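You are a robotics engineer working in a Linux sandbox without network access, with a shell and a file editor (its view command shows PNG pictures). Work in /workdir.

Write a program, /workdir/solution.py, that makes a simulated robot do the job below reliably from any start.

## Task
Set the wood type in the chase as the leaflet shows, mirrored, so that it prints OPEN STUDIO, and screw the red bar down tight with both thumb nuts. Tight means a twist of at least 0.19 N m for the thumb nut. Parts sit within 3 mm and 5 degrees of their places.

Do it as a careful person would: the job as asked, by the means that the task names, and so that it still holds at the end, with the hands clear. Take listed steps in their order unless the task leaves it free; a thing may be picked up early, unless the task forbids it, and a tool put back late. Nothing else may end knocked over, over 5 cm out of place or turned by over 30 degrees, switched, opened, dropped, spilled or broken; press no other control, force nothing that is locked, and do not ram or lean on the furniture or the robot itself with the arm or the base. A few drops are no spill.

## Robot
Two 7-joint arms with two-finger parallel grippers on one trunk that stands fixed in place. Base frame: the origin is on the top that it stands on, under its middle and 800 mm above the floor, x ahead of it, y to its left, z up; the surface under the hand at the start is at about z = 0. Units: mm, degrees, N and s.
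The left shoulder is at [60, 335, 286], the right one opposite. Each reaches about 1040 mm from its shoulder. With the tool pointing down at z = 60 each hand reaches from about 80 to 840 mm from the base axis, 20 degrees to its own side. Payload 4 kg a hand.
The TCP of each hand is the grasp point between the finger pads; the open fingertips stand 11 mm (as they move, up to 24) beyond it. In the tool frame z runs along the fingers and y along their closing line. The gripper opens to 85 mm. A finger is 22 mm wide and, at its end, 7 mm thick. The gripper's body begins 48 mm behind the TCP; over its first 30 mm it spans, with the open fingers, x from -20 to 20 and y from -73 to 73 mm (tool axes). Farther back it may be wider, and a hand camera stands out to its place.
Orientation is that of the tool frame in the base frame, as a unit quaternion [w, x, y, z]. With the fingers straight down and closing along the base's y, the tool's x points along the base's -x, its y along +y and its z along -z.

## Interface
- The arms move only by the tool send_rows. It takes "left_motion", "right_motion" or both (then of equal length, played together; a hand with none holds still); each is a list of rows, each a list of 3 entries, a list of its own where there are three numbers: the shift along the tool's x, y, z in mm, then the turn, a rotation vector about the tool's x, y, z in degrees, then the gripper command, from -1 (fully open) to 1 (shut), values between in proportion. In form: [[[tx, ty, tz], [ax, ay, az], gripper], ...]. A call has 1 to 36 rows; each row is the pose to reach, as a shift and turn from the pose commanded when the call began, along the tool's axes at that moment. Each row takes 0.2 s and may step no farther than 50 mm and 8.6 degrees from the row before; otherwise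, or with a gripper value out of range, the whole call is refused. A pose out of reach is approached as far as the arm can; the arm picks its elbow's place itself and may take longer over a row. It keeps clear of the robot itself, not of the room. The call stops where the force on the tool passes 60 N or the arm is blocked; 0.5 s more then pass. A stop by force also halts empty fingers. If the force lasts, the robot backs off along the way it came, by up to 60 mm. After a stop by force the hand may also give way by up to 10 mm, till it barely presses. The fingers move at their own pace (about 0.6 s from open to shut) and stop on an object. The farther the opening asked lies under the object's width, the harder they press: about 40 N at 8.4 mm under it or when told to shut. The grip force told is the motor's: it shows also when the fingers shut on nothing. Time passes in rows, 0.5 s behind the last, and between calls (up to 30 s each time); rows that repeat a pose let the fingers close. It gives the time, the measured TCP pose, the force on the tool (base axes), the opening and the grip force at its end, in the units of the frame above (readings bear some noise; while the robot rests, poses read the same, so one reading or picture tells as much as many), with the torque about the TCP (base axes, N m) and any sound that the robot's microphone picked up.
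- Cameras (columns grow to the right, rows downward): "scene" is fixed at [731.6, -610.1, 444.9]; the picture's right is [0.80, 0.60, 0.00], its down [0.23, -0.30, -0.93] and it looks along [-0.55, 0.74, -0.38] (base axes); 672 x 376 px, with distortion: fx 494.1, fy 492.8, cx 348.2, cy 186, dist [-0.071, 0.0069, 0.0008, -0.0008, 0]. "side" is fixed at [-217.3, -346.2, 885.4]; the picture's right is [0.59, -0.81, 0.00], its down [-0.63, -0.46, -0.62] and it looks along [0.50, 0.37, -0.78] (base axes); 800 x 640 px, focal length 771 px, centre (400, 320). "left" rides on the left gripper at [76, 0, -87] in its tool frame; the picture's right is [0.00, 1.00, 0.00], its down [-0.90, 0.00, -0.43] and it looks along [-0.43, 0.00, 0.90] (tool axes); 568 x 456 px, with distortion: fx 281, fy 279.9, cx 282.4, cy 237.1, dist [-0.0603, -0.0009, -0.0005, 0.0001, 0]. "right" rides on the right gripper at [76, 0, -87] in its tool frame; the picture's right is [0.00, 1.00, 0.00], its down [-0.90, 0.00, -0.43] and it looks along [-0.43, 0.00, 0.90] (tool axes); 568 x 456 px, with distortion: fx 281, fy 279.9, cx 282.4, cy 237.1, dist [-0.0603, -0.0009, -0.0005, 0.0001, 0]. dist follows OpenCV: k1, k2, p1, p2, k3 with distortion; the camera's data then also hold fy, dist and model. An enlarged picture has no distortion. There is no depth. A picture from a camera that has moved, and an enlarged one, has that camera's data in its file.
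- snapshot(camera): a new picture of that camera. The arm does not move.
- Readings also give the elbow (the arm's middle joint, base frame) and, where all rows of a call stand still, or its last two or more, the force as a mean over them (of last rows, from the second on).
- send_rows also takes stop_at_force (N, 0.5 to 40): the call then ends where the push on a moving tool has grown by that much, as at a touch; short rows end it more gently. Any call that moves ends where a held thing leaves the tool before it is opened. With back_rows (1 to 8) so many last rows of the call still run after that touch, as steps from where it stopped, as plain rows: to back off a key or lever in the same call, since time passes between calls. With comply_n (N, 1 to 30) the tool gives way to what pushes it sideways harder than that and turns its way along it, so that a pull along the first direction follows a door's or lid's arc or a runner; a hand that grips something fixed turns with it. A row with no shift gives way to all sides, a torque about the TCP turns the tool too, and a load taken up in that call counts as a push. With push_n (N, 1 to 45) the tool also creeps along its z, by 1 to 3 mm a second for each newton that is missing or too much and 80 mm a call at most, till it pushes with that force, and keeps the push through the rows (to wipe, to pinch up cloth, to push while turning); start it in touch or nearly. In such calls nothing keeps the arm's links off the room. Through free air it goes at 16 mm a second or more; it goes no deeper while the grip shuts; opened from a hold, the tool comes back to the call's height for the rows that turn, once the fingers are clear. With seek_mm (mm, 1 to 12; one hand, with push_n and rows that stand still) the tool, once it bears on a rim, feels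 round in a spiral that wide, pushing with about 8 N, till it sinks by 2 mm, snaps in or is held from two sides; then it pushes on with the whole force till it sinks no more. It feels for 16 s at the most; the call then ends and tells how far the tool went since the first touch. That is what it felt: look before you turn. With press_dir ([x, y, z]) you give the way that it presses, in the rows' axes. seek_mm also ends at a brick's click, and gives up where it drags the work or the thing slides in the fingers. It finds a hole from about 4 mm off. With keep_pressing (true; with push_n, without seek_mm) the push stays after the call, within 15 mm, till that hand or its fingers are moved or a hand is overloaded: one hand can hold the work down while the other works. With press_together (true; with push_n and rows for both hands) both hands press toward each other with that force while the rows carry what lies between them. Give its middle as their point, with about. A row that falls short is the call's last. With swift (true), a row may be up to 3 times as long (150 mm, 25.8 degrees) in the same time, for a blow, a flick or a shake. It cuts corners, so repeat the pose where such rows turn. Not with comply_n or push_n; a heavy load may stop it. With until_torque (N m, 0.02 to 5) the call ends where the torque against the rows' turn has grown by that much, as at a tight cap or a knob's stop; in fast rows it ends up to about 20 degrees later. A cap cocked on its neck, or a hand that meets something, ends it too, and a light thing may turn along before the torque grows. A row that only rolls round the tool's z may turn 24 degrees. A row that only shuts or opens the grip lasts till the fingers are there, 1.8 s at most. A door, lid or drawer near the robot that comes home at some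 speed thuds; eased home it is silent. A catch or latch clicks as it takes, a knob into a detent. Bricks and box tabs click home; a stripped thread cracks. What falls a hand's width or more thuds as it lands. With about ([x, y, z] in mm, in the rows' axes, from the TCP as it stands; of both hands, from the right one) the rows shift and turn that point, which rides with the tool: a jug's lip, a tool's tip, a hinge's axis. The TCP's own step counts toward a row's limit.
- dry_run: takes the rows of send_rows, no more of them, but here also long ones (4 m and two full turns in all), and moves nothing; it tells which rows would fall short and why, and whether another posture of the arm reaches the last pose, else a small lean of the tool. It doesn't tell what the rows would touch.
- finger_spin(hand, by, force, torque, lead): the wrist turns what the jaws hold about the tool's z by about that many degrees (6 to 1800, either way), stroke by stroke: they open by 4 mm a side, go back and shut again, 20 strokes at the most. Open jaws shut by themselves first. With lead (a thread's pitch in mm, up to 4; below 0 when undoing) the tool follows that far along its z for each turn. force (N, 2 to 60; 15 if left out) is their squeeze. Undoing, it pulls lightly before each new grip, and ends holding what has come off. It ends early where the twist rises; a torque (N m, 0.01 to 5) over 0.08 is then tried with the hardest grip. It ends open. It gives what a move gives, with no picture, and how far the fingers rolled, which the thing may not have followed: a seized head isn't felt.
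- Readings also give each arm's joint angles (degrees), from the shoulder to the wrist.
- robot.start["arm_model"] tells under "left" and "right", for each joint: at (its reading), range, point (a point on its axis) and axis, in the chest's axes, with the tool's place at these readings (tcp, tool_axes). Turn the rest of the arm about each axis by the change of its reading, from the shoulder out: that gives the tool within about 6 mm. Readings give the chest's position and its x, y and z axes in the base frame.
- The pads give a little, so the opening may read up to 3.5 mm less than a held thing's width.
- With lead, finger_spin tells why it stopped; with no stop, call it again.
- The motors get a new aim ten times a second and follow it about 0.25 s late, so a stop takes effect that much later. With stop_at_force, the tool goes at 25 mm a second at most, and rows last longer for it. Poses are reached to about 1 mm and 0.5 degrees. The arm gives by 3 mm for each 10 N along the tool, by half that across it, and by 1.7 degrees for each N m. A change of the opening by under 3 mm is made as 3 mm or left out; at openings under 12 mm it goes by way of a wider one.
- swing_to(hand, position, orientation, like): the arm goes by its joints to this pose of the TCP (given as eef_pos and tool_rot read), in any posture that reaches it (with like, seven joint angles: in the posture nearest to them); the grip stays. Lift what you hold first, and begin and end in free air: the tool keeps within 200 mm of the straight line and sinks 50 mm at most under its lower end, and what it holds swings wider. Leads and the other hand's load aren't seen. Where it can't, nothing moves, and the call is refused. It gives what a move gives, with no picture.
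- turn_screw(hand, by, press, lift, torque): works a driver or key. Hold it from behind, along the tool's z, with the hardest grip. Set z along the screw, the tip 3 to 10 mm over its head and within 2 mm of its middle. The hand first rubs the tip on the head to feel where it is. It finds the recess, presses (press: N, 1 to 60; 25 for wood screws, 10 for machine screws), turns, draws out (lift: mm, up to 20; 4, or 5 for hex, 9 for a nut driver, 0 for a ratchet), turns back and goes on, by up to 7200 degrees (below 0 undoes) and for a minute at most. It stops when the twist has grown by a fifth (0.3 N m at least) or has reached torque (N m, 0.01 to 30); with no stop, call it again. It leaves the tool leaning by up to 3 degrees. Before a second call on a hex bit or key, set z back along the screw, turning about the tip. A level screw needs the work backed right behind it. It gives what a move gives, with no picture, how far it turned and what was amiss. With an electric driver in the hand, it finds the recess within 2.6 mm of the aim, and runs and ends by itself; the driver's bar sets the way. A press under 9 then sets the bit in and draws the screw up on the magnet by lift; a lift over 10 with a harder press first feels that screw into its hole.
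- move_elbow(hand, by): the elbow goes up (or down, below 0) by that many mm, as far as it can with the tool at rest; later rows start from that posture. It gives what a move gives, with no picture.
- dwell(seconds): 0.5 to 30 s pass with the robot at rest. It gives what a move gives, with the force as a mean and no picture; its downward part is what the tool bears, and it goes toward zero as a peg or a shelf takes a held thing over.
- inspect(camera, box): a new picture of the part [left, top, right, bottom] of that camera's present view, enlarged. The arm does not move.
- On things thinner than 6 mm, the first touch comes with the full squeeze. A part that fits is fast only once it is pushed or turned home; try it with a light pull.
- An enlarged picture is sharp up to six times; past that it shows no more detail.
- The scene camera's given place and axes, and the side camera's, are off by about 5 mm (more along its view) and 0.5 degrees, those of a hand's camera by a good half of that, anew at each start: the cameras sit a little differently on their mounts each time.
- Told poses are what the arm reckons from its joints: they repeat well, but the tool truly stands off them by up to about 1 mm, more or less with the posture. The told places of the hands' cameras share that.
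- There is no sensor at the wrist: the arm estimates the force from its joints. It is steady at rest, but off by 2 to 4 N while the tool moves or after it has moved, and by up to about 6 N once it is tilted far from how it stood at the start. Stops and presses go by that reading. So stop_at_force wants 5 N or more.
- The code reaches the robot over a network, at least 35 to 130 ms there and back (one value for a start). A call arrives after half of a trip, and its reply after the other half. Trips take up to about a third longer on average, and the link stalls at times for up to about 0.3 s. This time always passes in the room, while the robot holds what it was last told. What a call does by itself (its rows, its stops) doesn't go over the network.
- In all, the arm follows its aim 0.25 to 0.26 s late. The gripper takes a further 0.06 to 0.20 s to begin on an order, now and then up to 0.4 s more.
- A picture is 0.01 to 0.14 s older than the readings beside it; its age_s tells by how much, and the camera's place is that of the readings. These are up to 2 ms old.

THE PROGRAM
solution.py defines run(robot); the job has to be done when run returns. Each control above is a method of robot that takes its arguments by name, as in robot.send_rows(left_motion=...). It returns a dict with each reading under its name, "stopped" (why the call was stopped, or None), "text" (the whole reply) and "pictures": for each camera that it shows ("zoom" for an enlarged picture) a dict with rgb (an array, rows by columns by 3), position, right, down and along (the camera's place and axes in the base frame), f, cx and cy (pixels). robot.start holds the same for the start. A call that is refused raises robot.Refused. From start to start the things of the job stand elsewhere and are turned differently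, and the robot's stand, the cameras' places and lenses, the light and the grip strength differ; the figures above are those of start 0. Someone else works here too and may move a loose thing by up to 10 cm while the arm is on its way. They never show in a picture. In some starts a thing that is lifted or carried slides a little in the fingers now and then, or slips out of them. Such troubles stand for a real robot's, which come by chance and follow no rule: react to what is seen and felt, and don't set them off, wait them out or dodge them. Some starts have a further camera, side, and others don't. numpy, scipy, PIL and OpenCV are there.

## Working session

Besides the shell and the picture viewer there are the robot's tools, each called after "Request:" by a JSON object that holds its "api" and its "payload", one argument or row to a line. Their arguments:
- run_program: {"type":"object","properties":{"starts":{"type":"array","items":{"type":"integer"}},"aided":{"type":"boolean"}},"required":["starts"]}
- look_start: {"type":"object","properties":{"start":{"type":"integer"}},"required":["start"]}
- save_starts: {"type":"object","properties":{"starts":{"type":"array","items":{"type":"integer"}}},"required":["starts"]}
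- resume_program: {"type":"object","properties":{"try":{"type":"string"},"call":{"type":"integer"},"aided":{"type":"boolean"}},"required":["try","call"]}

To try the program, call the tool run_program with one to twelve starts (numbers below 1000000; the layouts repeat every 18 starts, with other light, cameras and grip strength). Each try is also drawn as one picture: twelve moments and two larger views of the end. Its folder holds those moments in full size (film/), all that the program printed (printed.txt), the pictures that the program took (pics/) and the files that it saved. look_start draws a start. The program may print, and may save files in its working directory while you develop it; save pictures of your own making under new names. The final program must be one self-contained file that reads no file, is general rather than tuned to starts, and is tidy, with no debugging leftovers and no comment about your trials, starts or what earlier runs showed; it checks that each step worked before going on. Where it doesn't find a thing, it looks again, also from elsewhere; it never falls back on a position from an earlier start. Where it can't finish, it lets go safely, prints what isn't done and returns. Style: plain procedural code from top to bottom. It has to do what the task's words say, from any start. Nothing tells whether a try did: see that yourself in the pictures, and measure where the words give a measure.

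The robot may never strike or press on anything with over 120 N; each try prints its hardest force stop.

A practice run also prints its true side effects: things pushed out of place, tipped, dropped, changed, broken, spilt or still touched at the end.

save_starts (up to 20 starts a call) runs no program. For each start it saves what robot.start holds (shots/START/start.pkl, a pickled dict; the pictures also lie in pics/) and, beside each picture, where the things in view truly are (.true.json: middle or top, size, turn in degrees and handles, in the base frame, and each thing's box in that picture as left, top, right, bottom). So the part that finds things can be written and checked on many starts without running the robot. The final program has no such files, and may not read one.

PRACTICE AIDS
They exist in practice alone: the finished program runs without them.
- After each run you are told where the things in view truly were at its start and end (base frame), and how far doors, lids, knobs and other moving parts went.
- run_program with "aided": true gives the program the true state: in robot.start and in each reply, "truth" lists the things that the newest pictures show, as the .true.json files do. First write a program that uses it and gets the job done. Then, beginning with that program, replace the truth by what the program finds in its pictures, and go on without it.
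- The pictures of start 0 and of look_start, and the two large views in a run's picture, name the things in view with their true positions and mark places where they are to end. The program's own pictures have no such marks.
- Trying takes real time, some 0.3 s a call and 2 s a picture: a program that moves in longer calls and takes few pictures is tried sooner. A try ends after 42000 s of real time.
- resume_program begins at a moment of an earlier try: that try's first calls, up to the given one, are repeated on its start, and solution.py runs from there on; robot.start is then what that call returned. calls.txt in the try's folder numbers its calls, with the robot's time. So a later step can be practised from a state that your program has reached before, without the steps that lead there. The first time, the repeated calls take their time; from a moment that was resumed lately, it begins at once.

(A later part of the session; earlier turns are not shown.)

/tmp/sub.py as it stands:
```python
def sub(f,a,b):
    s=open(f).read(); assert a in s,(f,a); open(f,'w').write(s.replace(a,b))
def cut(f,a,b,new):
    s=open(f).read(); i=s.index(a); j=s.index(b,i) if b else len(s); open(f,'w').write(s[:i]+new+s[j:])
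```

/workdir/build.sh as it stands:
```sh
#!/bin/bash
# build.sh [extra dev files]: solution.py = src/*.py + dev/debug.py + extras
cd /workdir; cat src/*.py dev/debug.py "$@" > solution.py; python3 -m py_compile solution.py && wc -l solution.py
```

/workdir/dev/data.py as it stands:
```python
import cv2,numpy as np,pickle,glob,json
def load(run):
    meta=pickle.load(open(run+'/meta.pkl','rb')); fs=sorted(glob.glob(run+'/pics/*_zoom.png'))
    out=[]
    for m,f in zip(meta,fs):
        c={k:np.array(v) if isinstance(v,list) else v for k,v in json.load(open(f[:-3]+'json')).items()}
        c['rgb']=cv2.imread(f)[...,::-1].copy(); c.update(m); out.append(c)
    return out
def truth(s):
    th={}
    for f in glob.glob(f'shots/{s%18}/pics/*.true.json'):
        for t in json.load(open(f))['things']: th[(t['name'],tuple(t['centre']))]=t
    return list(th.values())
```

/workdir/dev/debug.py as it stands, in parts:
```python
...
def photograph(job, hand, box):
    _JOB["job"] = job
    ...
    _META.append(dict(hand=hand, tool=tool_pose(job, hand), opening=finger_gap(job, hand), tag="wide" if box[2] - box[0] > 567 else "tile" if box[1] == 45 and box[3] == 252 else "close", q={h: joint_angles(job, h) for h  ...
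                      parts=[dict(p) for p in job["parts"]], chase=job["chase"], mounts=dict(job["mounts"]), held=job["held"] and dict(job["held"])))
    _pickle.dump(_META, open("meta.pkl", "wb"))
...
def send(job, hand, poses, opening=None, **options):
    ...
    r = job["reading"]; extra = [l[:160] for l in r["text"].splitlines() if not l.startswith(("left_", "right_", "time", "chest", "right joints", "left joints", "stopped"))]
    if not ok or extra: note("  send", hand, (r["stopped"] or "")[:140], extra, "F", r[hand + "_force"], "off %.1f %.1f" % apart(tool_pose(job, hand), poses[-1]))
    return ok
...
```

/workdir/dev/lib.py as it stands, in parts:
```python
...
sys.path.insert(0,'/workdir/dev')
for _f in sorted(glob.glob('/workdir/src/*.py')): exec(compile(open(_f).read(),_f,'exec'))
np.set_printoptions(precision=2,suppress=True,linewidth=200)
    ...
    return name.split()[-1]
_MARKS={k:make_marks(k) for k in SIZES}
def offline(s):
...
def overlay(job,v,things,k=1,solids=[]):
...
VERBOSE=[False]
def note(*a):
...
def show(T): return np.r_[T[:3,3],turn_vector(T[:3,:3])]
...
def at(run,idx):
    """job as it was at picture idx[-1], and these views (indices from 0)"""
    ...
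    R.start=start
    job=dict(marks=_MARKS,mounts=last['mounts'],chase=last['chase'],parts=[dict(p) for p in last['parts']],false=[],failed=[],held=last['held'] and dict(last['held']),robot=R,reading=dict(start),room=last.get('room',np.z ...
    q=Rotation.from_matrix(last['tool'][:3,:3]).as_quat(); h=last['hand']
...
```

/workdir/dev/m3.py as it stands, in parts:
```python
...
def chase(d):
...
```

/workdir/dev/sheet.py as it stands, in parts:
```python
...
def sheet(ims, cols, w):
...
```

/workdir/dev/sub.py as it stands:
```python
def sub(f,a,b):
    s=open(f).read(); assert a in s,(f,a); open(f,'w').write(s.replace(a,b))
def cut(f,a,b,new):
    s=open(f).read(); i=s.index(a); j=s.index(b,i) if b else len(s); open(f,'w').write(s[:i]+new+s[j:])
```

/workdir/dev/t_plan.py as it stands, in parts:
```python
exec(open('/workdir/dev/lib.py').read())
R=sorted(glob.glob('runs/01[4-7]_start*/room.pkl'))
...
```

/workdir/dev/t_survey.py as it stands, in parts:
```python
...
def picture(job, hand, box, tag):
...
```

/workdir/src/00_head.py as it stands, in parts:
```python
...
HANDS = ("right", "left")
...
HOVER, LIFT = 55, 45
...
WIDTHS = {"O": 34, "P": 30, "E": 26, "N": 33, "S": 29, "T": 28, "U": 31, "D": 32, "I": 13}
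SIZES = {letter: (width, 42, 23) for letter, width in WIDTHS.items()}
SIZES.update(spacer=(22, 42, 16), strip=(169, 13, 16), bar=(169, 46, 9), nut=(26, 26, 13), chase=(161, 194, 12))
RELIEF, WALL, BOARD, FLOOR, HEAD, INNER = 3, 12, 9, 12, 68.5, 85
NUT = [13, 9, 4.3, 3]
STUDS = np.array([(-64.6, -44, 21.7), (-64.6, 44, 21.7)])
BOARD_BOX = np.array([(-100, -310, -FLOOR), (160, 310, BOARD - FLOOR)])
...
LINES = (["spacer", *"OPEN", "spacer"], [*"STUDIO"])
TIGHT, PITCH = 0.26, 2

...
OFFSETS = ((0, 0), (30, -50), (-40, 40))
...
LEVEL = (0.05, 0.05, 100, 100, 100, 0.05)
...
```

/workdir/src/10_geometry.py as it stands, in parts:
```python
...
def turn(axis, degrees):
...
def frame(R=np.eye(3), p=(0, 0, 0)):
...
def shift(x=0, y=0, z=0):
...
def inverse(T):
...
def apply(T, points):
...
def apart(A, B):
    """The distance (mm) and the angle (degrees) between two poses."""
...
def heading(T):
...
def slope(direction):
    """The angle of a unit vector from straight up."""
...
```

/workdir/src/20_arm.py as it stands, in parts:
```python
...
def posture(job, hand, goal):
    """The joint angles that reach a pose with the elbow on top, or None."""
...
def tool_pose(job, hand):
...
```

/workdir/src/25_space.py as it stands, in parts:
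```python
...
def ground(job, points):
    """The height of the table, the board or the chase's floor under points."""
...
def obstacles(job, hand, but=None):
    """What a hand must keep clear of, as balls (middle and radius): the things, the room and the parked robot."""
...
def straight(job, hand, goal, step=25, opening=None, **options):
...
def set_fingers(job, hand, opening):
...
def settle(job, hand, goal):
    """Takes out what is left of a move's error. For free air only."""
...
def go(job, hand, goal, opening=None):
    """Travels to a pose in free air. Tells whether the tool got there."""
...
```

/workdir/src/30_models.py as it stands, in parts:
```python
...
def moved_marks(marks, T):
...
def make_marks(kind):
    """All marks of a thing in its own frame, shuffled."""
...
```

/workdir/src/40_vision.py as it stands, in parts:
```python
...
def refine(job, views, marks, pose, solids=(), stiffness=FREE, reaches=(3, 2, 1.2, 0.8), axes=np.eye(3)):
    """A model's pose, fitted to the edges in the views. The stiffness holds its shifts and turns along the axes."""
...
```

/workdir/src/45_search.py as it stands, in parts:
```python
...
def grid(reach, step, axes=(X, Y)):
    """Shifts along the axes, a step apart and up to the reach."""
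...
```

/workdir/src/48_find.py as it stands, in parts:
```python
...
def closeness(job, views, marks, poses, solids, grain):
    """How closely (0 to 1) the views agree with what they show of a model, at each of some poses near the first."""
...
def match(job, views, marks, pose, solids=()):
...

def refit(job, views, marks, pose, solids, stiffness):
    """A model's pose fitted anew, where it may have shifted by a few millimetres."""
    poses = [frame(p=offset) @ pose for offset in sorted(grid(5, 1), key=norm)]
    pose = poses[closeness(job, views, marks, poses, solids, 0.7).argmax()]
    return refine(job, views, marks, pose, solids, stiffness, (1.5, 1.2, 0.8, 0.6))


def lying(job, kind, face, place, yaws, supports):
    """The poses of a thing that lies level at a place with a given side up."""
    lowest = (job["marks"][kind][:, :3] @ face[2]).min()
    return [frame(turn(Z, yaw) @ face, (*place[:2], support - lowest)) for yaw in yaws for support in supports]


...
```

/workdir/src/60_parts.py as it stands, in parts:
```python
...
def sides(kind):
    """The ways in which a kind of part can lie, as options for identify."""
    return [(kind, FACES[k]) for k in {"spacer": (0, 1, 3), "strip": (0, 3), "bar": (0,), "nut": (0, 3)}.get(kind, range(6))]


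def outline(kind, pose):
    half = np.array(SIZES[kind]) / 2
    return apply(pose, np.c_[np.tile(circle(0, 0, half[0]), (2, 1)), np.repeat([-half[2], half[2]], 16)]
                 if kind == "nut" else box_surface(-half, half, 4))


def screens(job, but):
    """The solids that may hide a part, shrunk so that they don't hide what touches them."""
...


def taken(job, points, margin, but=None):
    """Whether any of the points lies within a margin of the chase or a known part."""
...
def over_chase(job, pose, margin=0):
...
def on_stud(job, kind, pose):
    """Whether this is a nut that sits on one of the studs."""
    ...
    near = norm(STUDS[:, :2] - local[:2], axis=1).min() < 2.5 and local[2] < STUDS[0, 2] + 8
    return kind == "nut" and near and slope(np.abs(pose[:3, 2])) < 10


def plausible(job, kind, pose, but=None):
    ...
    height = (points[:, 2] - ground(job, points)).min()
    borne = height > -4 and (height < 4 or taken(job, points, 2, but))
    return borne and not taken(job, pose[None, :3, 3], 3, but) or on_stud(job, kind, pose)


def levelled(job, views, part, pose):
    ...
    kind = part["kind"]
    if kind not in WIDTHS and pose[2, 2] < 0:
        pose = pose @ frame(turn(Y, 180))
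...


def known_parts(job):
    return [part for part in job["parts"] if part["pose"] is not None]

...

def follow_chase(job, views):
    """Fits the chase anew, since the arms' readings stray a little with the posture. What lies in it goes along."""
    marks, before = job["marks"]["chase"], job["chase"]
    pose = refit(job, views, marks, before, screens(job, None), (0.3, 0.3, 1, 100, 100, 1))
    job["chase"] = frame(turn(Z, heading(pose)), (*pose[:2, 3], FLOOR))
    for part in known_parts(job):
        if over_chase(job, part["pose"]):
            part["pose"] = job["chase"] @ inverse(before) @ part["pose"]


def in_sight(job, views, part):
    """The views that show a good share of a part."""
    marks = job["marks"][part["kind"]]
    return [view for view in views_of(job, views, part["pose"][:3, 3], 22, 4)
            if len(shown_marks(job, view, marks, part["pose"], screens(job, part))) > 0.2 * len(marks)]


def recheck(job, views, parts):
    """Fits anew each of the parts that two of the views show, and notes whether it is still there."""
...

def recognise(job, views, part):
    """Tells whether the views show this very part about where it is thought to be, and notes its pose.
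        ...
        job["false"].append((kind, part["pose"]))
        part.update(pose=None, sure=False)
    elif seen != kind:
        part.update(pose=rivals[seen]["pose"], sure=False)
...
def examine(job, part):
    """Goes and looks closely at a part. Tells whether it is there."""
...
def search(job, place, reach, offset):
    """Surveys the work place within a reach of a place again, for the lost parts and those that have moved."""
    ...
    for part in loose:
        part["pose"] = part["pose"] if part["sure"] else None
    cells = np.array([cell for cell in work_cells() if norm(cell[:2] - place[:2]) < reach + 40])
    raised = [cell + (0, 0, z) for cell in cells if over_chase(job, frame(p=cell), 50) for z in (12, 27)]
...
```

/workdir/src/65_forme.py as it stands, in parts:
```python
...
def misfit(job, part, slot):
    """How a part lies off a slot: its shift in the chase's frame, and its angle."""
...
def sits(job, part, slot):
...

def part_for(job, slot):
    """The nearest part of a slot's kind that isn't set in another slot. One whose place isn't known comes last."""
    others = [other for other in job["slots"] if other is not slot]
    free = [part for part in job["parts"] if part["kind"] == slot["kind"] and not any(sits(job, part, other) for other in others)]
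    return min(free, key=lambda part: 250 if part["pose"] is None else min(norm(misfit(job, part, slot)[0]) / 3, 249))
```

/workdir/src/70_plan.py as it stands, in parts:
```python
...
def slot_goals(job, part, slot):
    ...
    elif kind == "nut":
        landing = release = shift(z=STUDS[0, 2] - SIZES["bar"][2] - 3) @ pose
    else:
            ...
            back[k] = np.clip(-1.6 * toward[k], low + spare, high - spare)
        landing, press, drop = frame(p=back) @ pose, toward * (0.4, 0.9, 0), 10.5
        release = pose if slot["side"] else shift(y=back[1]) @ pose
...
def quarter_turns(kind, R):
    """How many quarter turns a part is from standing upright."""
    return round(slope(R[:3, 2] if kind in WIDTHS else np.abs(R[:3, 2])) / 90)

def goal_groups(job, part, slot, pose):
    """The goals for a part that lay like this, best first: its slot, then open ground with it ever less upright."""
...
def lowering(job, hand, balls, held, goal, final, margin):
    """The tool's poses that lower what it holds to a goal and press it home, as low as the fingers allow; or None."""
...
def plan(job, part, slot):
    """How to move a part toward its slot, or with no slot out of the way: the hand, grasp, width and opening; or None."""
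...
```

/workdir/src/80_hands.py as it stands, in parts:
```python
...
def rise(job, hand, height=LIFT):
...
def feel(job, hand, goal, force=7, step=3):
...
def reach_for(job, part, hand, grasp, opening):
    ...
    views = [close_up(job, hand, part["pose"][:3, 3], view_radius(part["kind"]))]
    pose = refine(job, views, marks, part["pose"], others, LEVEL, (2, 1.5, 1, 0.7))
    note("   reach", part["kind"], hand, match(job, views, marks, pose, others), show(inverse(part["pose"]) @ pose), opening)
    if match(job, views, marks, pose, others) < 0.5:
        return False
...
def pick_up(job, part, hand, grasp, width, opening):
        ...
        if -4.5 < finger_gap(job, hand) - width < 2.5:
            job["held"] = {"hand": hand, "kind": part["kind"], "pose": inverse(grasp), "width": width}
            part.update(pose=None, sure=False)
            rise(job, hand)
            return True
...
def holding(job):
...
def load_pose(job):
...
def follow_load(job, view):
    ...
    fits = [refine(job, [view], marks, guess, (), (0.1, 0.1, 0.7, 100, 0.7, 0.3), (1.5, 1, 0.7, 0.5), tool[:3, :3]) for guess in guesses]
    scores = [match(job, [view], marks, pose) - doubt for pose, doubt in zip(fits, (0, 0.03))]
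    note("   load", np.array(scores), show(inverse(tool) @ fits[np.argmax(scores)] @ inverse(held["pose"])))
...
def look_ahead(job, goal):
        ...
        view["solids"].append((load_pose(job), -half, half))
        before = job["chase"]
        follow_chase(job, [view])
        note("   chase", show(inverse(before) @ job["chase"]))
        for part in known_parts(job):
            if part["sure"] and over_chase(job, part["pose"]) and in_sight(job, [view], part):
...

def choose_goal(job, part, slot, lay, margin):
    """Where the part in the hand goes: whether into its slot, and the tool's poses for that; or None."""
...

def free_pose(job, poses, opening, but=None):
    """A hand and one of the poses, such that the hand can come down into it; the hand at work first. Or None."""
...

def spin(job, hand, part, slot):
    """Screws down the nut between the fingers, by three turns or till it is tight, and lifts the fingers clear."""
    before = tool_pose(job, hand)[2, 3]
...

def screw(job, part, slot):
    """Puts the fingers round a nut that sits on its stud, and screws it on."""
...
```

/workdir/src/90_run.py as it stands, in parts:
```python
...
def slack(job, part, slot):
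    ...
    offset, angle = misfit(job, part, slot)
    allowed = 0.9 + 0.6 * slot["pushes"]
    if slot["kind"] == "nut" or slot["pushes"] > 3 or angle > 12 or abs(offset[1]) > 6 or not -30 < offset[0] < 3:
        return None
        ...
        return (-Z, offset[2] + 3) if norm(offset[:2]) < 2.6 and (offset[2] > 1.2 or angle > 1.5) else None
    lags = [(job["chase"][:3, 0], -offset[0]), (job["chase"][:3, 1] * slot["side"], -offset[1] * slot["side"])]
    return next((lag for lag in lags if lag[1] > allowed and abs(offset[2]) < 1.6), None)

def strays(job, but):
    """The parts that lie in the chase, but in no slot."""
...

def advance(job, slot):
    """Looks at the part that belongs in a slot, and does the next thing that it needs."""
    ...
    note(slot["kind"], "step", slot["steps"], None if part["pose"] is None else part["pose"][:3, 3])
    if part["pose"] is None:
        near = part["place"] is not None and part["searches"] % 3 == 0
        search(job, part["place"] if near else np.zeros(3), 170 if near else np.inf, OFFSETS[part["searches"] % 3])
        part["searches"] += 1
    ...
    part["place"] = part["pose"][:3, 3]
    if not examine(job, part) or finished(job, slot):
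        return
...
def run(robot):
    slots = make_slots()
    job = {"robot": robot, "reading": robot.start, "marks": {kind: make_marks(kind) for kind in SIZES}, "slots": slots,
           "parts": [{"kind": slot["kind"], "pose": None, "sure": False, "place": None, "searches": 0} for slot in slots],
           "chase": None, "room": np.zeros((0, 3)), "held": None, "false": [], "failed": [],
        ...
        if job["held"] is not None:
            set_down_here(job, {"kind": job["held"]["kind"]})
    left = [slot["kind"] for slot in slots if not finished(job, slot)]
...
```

```bash
cd /workdir && python3 - <<'E'
exec(open('/workdir/dev/sub.py').read())
import glob,re
sub('src/00_head.py','NUT = [13, 9, 4.3, 3]\n','')
sub('src/00_head.py','TIGHT, PITCH = 0.26, 2','TIGHT, PITCH = 0.26, 1.25')
sub('src/00_head.py','RELIEF, WALL, BOARD, FLOOR, HEAD, INNER = 3, 12, 9, 12, 68.5, 85','FACED = [*WIDTHS, "nut"]\nRELIEF, COLLAR, WALL, BOARD, FLOOR, HEAD, INNER = 3, 3, 12, 9, 12, 68.5, 85')
s=open('src/30_models.py').read().replace('NUT[:3]','(width / 2, 9, 4.1)').replace('NUT[3]','COLLAR')
s+='\n\nMARKS = {kind: make_marks(kind) for kind in SIZES}\n'
open('src/30_models.py','w').write(s)
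for f in glob.glob('src/*.py'):
    s=open(f).read(); t=s.replace('job["marks"]','MARKS')
    if t!=s: open(f,'w').write(t)
sub('src/90_run.py','"marks": {kind: make_marks(kind) for kind in SIZES}, ','')
sub('src/48_find.py','def lying(job, kind,','def lying(kind,')
for f in glob.glob('src/*.py'):
    s=open(f).read(); t=s.replace('lying(job, ','lying(')
    if t!=s: open(f,'w').write(t)
sub('src/60_parts.py','"nut": (0, 3)}','"nut": (0, 3, 5)}')
cut('src/60_parts.py','def outline','def screens','''def outline(kind, pose):
    return apply(pose, MARKS[kind][:, :3])


''')
sub('src/60_parts.py','if kind not in WIDTHS and pose[2, 2] < 0:','if kind not in FACED and pose[2, 2] < 0:')
sub('src/60_parts.py','slope(np.abs(pose[:3, 2])) < 10','slope(pose[:3, 2]) < 10')
sub('src/60_parts.py','''    borne = height > -4 and (height < 4 or taken(job, points, 2, but))
    return borne and not taken(job, pose[None, :3, 3], 3, but) or on_stud(job, kind, pose)
''','''    core = apply(pose, [10 * X * (kind == "nut")])
    return height > -4 and (height < 4 or taken(job, points, 2, but)) and not taken(job, core, 3, but)
''')
sub('src/70_plan.py','R[:3, 2] if kind in WIDTHS else','R[:3, 2] if kind in FACED else')
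cut('src/48_find.py','def refit','def lying','''def refit(job, views, marks, pose, solids, stiffness):
    """A model's pose fitted anew, where it and the solids round it may seem to have shifted by a few millimetres."""
    moves = [frame(p=offset) for offset in sorted(grid(5, 1), key=norm)]
    move = moves[closeness(job, views, marks, np.array(moves) @ pose, solids, 0.7).argmax()]
    return refine(job, views, marks, move @ pose, [(move @ T, *box) for T, *box in solids], stiffness, (1.5, 1.2, 0.8, 0.6))


''')
cut('src/60_parts.py','def follow_chase','def in_sight','''def follow_chase(job, views, point):
    """Fits the chase and its contents anew, to be right at a point: the arms' readings stray a little with the posture.

    What is left of the error, in height and tilt, is taken out of the views.
    """
    to_chase, contents = inverse(job["chase"]), [part for part in known_parts(job) if over_chase(job, part["pose"])]
    marks = np.vstack([MARKS["chase"]] + [moved_marks(MARKS[part["kind"]][:SHARE], to_chase @ part["pose"])
                                          for part in contents if part["sure"]])
    seen = refit(job, views, marks, job["chase"], screens(job, None), STIFF)
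    level = turn(Z, heading(seen))
    job["chase"] = frame(level, (*(point - level @ apply(inverse(seen), point))[:2], FLOOR))
    for part in contents:
        part["pose"] = job["chase"] @ to_chase @ part["pose"]
    for view in views:
        view["told"] = job["chase"] @ inverse(seen) @ view["told"]
    note("   chase", show(to_chase @ seen))


''')
sub('src/60_parts.py','follow_chase(job, views)\n    recheck','follow_chase(job, views, part["pose"][:3, 3])\n    recheck')
sub('src/80_hands.py','''        before = job["chase"]
        follow_chase(job, [view])
        note("   chase", show(inverse(before) @ job["chase"]))
''','''        follow_chase(job, [view], goal[:3, 3])
''')
sub('dev/lib.py','_MARKS={k:make_marks(k) for k in SIZES}','_MARKS=MARKS')
E
cat > dev/t_follow.py <<'E'
exec(open('/workdir/dev/lib.py').read())
run='runs/017_start7'; meta=pickle.load(open(run+'/meta.pkl','rb'))
SHARE,STIFF=eval(sys.argv[1]); i=57; known={}; chase=shift(304.7,51,12); rows={}; sc=[]; cs=[]; ahead=[]
while i<200:
    m=meta[i]; idx=[i] if m['held'] else [i,i+1]
    if not m['held'] and not 95<norm(meta[i+1]['tool'][:3,3]-m['tool'][:3,3])<105: i+=1; continue
    i+=len(idx); p=apply(m['tool'],(55,0,95) if not m['held'] else (45,0,70))
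    if abs(p[0]-305)>85 or abs(p[1]-50)>100: continue
    job,vs=at(run,idx); d=chase@inverse(job['chase'])
    for n,q in enumerate(job['parts']):
        if q['pose'] is not None and over_chase(job,q['pose']):
            q['pose']=d@q['pose']; q['sure']=False
            if n in known and apart(chase@known[n],q['pose'])[0]<5: q['pose']=chase@known[n]; q['sure']=True
    job['chase']=chase
    if m['held']:
        half=np.array(SIZES[m['held']['kind']])/2+1; vs[0]['solids'].append((m['tool']@m['held']['pose'],-half,half))
    follow_chase(job,vs,p); chase=job['chase']; cs.append((m['hand'],*chase[:2,3]))
    ins=[q for q in known_parts(job) if over_chase(job,q['pose'])]
    if m['held']:
        for q in ins:
            if q['sure'] and in_sight(job,vs,q) and norm(q['pose'][:2,3]-p[:2])<50: ahead.append(norm(refine(job,vs,MARKS[q['kind']],q['pose'],screens(job,q),(1,1,100,100,100,1),(1,.7,.5))[:2,3]-q['pose'][:2,3]))
        continue
    recheck(job,vs,ins)
    for n,q in enumerate(job['parts']):
        if any(q is o for o in ins) and len(in_sight(job,vs,q))>=2:
            sc.append(q['sure'])
            if q['sure']:
                known[n]=inverse(chase)@q['pose']; s=min((s for s in job['slots'] if s['kind']==q['kind']),key=lambda s:norm(misfit(job,q,s)[0])); rows.setdefault((n,q['kind']),[]).append(misfit(job,q,s)[0])
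print(sys.argv[1],'sure',np.mean(sc).round(2),len(sc),'ahead',np.percentile(ahead,[50,90,100]))
print('  spread',np.mean([np.std(np.array(r)[:,:2],axis=0) for k,r in rows.items() if len(r)>3 and k[1] not in('strip','nut')],0),'max',np.max([np.ptp(np.array(r)[:,:2],axis=0) for k,r in rows.items() if len(r)>3 and k[1] not in('strip','nut')],0))
print('  ',*['%s %.1f %.1f|'%(k[1][:3],*np.median(r,0)[:2]) for k,r in rows.items()])
for h in HANDS: c=np.array([x[1:] for x in cs if x[0]==h]); print('  ',h,c.mean(0),c.std(0),end='')
print()
E
export OMP_NUM_THREADS=1; (python3 dev/t_follow.py "150,(.3,.3,.5,4,4,1)"; python3 dev/t_follow.py "150,(.3,.3,.5,100,100,1)") > /tmp/o1 2>&1 & (python3 dev/t_follow.py "40,(.3,.3,.5,4,4,1)"; python3 dev/t_follow.py "0,(.3,.3,.5,4,4,1)") > /tmp/o2 2>&1; wait; cat /tmp/o1 /tmp/o2
```

```text
150,(.3,.3,.5,4,4,1) sure 0.98 194 ahead [0.1  0.23 0.25]
  spread [0.22 0.29] max [1.59 1.95]
   spa 0.0 -0.3| N -0.1 0.1| E -0.2 -0.0| P -0.1 0.4| O -0.1 0.6| str -0.2 -0.1| spa 0.2 0.1| S -2.0 -0.0| T -1.2 0.3| O -1.1 0.2| I -1.1 0.2| D -0.3 0.1| U -1.0 1.0| bar -0.1 0.0| nut 0.3 -0.1|
   right [304.16  50.56] [0.58 0.62]   left [305.78  51.61] [0.26 0.43]
150,(.3,.3,.5,100,100,1) sure 0.98 194 ahead [0.11 0.24 0.25]
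  spread [0.21 0.29] max [1.47 1.69]
   spa 0.1 -0.2| N -0.2 0.1| E -0.2 -0.0| P -0.1 0.4| O -0.1 0.7| str -0.3 -0.0| spa 0.1 0.1| S -2.0 -0.0| T -1.3 0.4| O -1.1 0.2| I -1.1 0.2| D -0.4 0.1| U -1.0 1.0| bar -0.1 0.0| nut 0.3 -0.1|
   right [304.16  50.54] [0.59 0.63]   left [305.79  51.6 ] [0.26 0.42]
40,(.3,.3,.5,4,4,1) sure 0.98 194 ahead [0.19 0.29 0.32]
  spread [0.25 0.31] max [2.01 1.95]
   spa 0.2 -0.2| N -0.1 0.2| E -0.1 0.1| P -0.0 0.5| O -0.0 0.8| str -0.2 0.0| spa 0.2 0.4| S -1.8 0.0| T -1.2 0.4| O -1.0 0.2| I -1.1 0.2| D -0.3 0.1| U -0.9 0.9| bar -0.0 -0.0| nut 0.4 -0.2|
   right [304.17  50.55] [0.58 0.66]   left [305.69  51.55] [0.33 0.42]
0,(.3,.3,.5,4,4,1) sure 0.98 194 ahead [0.38 0.69 0.87]
  spread [0.3  0.33] max [2.01 2.05]
   spa 0.2 -0.2| N -0.1 0.2| E -0.1 0.1| P -0.0 0.6| O -0.0 0.8| str -0.6 0.0| spa 0.2 0.3| S -1.6 0.0| T -1.1 0.4| O -1.0 0.2| I -1.0 0.4| D -0.4 0.0| U -0.9 0.9| bar 0.0 -0.0| nut 0.4 -0.2|
   right [304.16  50.55] [0.52 0.59]   left [305.56  51.47] [0.34 0.5 ]
```

```bash
cd /workdir && python3 - <<'E'
exec(open('/workdir/dev/sub.py').read())
cut('src/60_parts.py','def follow_chase','def in_sight','''def follow_chase(job, views):
    """Fits the chase and its contents anew, since the arms' readings stray a little with the posture.

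    The error in height is taken out of the views instead.
    """
    to_chase, contents = inverse(job["chase"]), [part for part in known_parts(job) if over_chase(job, part["pose"])]
    marks = np.vstack([MARKS["chase"]] + [moved_marks(MARKS[part["kind"]][:100], to_chase @ part["pose"])
                                          for part in contents if part["sure"]])
    seen = refit(job, views, marks, job["chase"], screens(job, None), (0.3, 0.3, 0.5, 100, 100, 1))
    job["chase"] = frame(turn(Z, heading(seen)), (*seen[:2, 3], FLOOR))
    for part in contents:
        part["pose"] = job["chase"] @ to_chase @ part["pose"]
    for view in views:
        view["told"] = shift(z=FLOOR - seen[2, 3]) @ view["told"]
    note("   chase", show(to_chase @ seen)[[0, 1, 2, 5]])


''')
sub('src/60_parts.py','follow_chase(job, views, part["pose"][:3, 3])','follow_chase(job, views)')
sub('src/80_hands.py','follow_chase(job, [view], goal[:3, 3])','follow_chase(job, [view])')
sub('dev/t_follow.py','follow_chase(job,vs,p)','follow_chase(job,vs)')
E
cat > /tmp/d2.py <<'E'
exec(open('/workdir/dev/lib.py').read())
run='runs/017_start7'; meta=pickle.load(open(run+'/meta.pkl','rb')); VERBOSE[0]=True; ims=[]
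for i,m in enumerate(meta):
    if m['held'] and m['held']['kind'] in ('nut','strip','bar','spacer'):
        job,vs=at(run,[i]); print(i,m['held']['kind'],end=''); P=load_pose(job); follow_load(job,vs[0])
        if m['held']['kind']=='strip': ims+=[overlay(job,vs[0],[('strip',T)],1.3) for T in (P,load_pose(job))]
cv2.imwrite('/tmp/a.png',sheet(ims,2,738))
E
python3 /tmp/d2.py
```

```text
60 spacer   load [0.93 0.73] [-0.29  0.38 -0.03  0.   -0.05  0.01]
74 spacer   load [0.84 0.53] [-0.78  0.45  0.12 -0.    0.05 -0.05]
98 strip   load [0.83 0.86] [-0.33 -0.74  8.96  0.    4.04 -0.08]
163 bar   load [0.92 0.89] [-0.31 -0.8   0.27 -0.   -0.23  0.06]
164 bar   load [0.92 0.89] [-0.27 -0.01 -0.04 -0.   -0.13  0.08]
174 nut   load [0.83 0.8 ] [-1.61 -0.19  0.05 -0.   -0.    0.03]
178 nut   load [0.67 0.7 ] [-0.91 -0.36 -3.02 -0.   11.98  0.03]
179 nut   load [0.66 0.66] [ 0.41 -0.13 -3.    0.    3.99 -0.01]
183 nut   load [0.67 0.63] [-0.61 -0.99 -0.01 -0.   -0.03  0.02]
199 nut   load [0.81 0.72] [ 0.13 -0.86  0.06 -0.   -0.04 -0.01]
```

View /tmp/a.png

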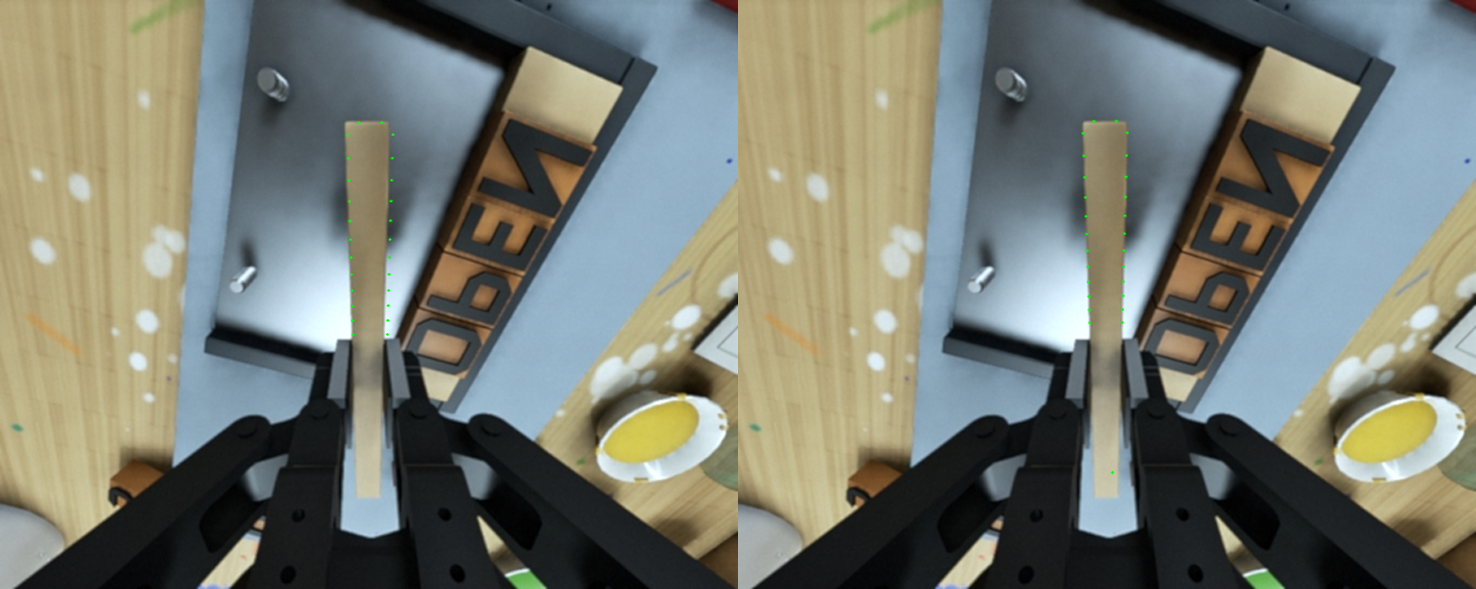

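```bash
cd /workdir && python3 - <<'E'
exec(open('/workdir/dev/sub.py').read())
f='src/80_hands.py'
sub(f,'''    pose = refine(job, views, marks, part["pose"], others, LEVEL, (2, 1.5, 1, 0.7))
    note("   reach", part["kind"], hand, match(job, views, marks, pose, others), show(inverse(part["pose"]) @ pose), opening)
''','''    pose = refit(job, views, marks, part["pose"], others, LEVEL)
    note("   reach", part["kind"], hand, match(job, views, marks, pose, others), (pose - part["pose"])[:2, 3], opening)
''')
sub(f,'''{"hand": hand, "kind": part["kind"], "pose": inverse(grasp), "width": width}
            part.update(pose=None, sure=False)
''','''{"hand": hand, "part": part, "kind": part["kind"], "pose": inverse(grasp), "width": width}
            lose(part)
''')
sub(f,'zip(fits, (0, 0.03))','zip(fits, (0, 0.08))')
cut(f,'def choose_goal','def free_pose','''def choose_goal(job, slot, lay, margin):
    """Where the part in the hand goes: whether into its slot, and the tool's poses for that; or None."""
    held = job["held"]
    balls = obstacles(job, held["hand"])
    for final, goals in goal_groups(job, held["part"], slot, lay):
        for goal in sorted(goals, key=lambda goal: apart(goal[0], load_pose(job))[1]):
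            tools = lowering(job, held["hand"], balls, held, goal, final, margin)
            if tools is not None:
                return final, *tools
    return None


def let_go(job):
    """Opens the fingers a little and lifts them clear. The part is then thought to lie under where it was held."""
    held, pose = job["held"], load_pose(job)
    points = outline(held["kind"], pose)
    held["part"]["pose"] = shift(z=-max((points[:, 2] - ground(job, points)).min(), 0)) @ pose
    if not holding(job):
        note("   SLIPPED", held["kind"], pose[:3, 3])
        lose(held["part"])
    job["held"] = None
    set_fingers(job, held["hand"], held["width"] + 6)
    rise(job, held["hand"])


def set_down_here(job):
    """Lowers the part in the hand till it touches, and lets it go."""
    hand, points = job["held"]["hand"], outline(job["held"]["kind"], load_pose(job))
    if holding(job):
        feel(job, hand, shift(z=-points[:, 2].min()) @ tool_pose(job, hand))
    let_go(job)


def lower(job, landing):
    """Lowers the part in the hand, taking aim just above the type's height. Tells whether it got all the way down."""
    held = job["held"]
    hand, bottom = held["hand"], outline(held["kind"], landing @ held["pose"])[:, 2].min()
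    entry = shift(z=FLOOR + SIZES["O"][2] + 3 - bottom) @ landing
    if not straight(job, hand, shift(z=LIFT) @ landing) or feel(job, hand, entry, step=5) > 2.5:
        return False
    settle(job, hand, entry)
    short = feel(job, hand, landing, step=2.5)
    note("   landing", held["kind"], (tool_pose(job, hand) - landing)[:3, 3], job["reading"][hand + "_force"])
    return short < 2.5


def put_down(job, slot):
    """Carries the part in the hand into its slot, or else to open ground. Tells whether it is a nut, held on its stud."""
    hand, lay = job["held"]["hand"], load_pose(job)
    for attempt, aside in enumerate([(0, 0), (0, 0), (0.5, 0.6), (-0.5, -0.6), (0, 0), (0, 0), (0, 0)]):
        slot = slot if attempt < 4 else None
        aim = choose_goal(job, slot, lay, 1) if holding(job) else None
        if aim is None:
            break
        above = shift(z=LIFT) @ aim[1]
        if not any(holding(job) and go(job, hand, frame(p=-back * above[:3, 0] * (1, 1, 0)) @ above) for back in (45, 0)):
            slot = None
            continue
        look_ahead(job, aim[1] @ job["held"]["pose"])
        way = choose_goal(job, slot, lay, 0.5)
        if way is None or max(apart(way[1], aim[1])) > 25:
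            continue
        final, landing, release = way
        if lower(job, shift(*aside) @ landing) and holding(job):
            if final and job["held"]["kind"] == "nut":
                return True
            if final:
                feel(job, hand, shift(*aside, tool_pose(job, hand)[2, 3] - landing[2, 3]) @ release, 15)
            let_go(job)
            return False
        if holding(job):
            job["room"] = job["room"] if final else np.vstack([job["room"], (*load_pose(job)[:2, 3], 15)])
            rise(job, hand, above[2, 3] - tool_pose(job, hand)[2, 3])
    if holding(job):
        go(job, hand, lay @ inverse(job["held"]["pose"]))
    set_down_here(job)
    return False


def spin(job, hand, part, slot):
    """Screws down the nut between the fingers, by four turns or till it is tight, and lifts the fingers clear."""
    before = tool_pose(job, hand)
    job["reading"] = job["robot"].finger_spin(hand=hand, by=1500, force=15, torque=TIGHT, lead=PITCH)
    sunk = before[2, 3] - tool_pose(job, hand)[2, 3]
    note("   spin", job["reading"]["stopped"], job["reading"].get("fingers rolled"), job["reading"].get("sound"), sunk)
    slot["tight"] = "rose to the torque" in (job["reading"]["stopped"] or "")
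    part.update(pose=shift(z=-sunk) @ part["pose"], sure=False)
    set_fingers(job, hand, SIZES["nut"][0] + 14)
    rise(job, hand)
    straight(job, hand, shift(z=LIFT) @ before)


def move(job, part, slot):
    """Takes a part toward its slot, or with no slot out of the way. Tells whether there was a way to try."""
    way = plan(job, part, slot)
    if way is not None and pick_up(job, part, *way) and put_down(job, slot):
        part["pose"], job["held"] = load_pose(job), None
        spin(job, way[0], part, slot)
    return way is not None


''')
cut(f,'def spin(job, hand, part, slot):\n    """Screws down the nut between the fingers, by three','def screw','')
f='src/70_plan.py'
sub(f,'shift(z=STUDS[0, 2] - SIZES["bar"][2] - 3) @ pose','shift(z=STUDS[0, 2] - SIZES["bar"][2] - 5.7) @ pose')
sub(f,'toward * (0.4, 0.9, 0), 10.5','1.0 * toward, 10.5')
f='src/60_parts.py'
sub(f,'def known_parts(job):','''def lose(part):
    part.update(place=part["pose"][:3, 3], pose=None, sure=False)


def known_parts(job):''')
sub(f,'''        part.update(pose=None, sure=False)
    elif''','''        lose(part)
    elif''')
sub(f,'''        part["pose"] = part["pose"] if part["sure"] else None
''','''        if not part["sure"]:
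            lose(part)
''')
cut('src/65_forme.py','def part_for',None,'''def part_for(job, slot):
    """The nearest part of a slot's kind that isn't set in another slot. One whose place isn't known comes last."""
    return min((part for part in job["parts"] if part["kind"] == slot["kind"]), key=lambda part: (
        any(sits(job, part, other) for other in job["slots"] if other is not slot),
        np.inf if part["pose"] is None else norm(misfit(job, part, slot)[0])))
''')
f='src/90_run.py'
cut(f,'    if part["pose"] is None:\n        near','    if not examine(job, part) or fin','''    if part["pose"] is None:
        return look_for(job, part, slot)
''')
sub(f,'def advance(job, slot):','''def look_for(job, part, slot):
    """Searches for a lost part: round where it was last, and the next time everywhere."""
    place, part["place"], offset = part["place"], None, OFFSETS[slot["steps"] % 3]
    if place is not None:
        return search(job, place, 170, offset)
    search(job, np.zeros(3), np.inf, offset)
    slot["steps"] += 3
    job["false"].clear()


def advance(job, slot):''')
sub(f,', "place": None, "searches": 0}',', "place": None}')
sub(f,'set_down_here(job, {"kind": job["held"]["kind"]})','set_down_here(job)')
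sub(f,'''    allowed = 0.9 + 0.6 * slot["pushes"]
''','')
cut(f,'    lags = [','def strays','''    lags = [(job["chase"][:3, 0], -offset[0], 1.3), (job["chase"][:3, 1] * slot["side"], -offset[1] * slot["side"], 0.9)]
    return next(((way, lag) for way, lag, allowed in lags if lag > allowed + 0.3 * slot["pushes"] and abs(offset[2]) < 1.6), None)


''')
sub('src/00_head.py','0.26, 1.25','0.28, 1.25')
f='dev/debug.py'
sub(f,'held=job["held"] and dict(job["held"])','room=job["room"].astype(np.float32) if len(_META) % 10 == 0 else None, held=job["held"] and dict(job["held"])')
sub(f,'(r["stopped"] or "")[:140], extra,','(r["stopped"] or "")[:75], extra,')
sub('dev/lib.py',"room=last.get('room',np.zeros((0,3)))","room=np.float64(next((m['room'] for m in meta[idx[-1]::-1] if m.get('room') is not None),np.zeros((0,3))))")
E
cat > dev/brief.py <<'E'
"""brief.py run...: what was unusual in a run's printout"""
import sys,re,glob
for run in sys.argv[1:]:
  for d in sorted(glob.glob('runs/'+run+'*')):
    L=open(d+'/printed.txt').read().splitlines(); out=[]; steps=0
    for l in L:
        t=re.sub(r'\s+',' ',re.sub(r'^\[(\d+) #(\d+)\]',r'#\2',l)); w=t.split()
        if len(w)<2: continue
        if 'step' in w: steps+=1
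        k=w[1]; keep=False
        if not l.startswith('['): keep=True
        elif k in('send','no','SLIPPED','pushed','spin'): keep=True
        elif k=='plan': keep='staged' in t
        elif k=='recognise': keep=w[2]!=w[4] or float(w[5])<0.72
        elif k=='reach': keep=float(w[4])<0.6
        elif k=='load':
            n=[float(x) for x in re.findall(r'-?\d+\.\d*',t)]; keep=max(n[:2])<0.6 or max(abs(x) for x in n[2:])>2
        elif k=='gripped': keep=abs(float(w[2])-float(w[3]))>1.5
        elif len(w)>3 and w[2]=='step': keep='None' in t or int(w[3])>4
        elif k=='found': keep=steps>0
        if keep: out.append(t[:150].replace('the force on the tool changed by as much as was asked','force').replace('stopped in row','row'))
    print('==',d,steps,'steps',L[-2][:12] if len(L)>1 else ''); print('\n'.join(out))
E
./build.sh
```

```text
1680 solution.py
```

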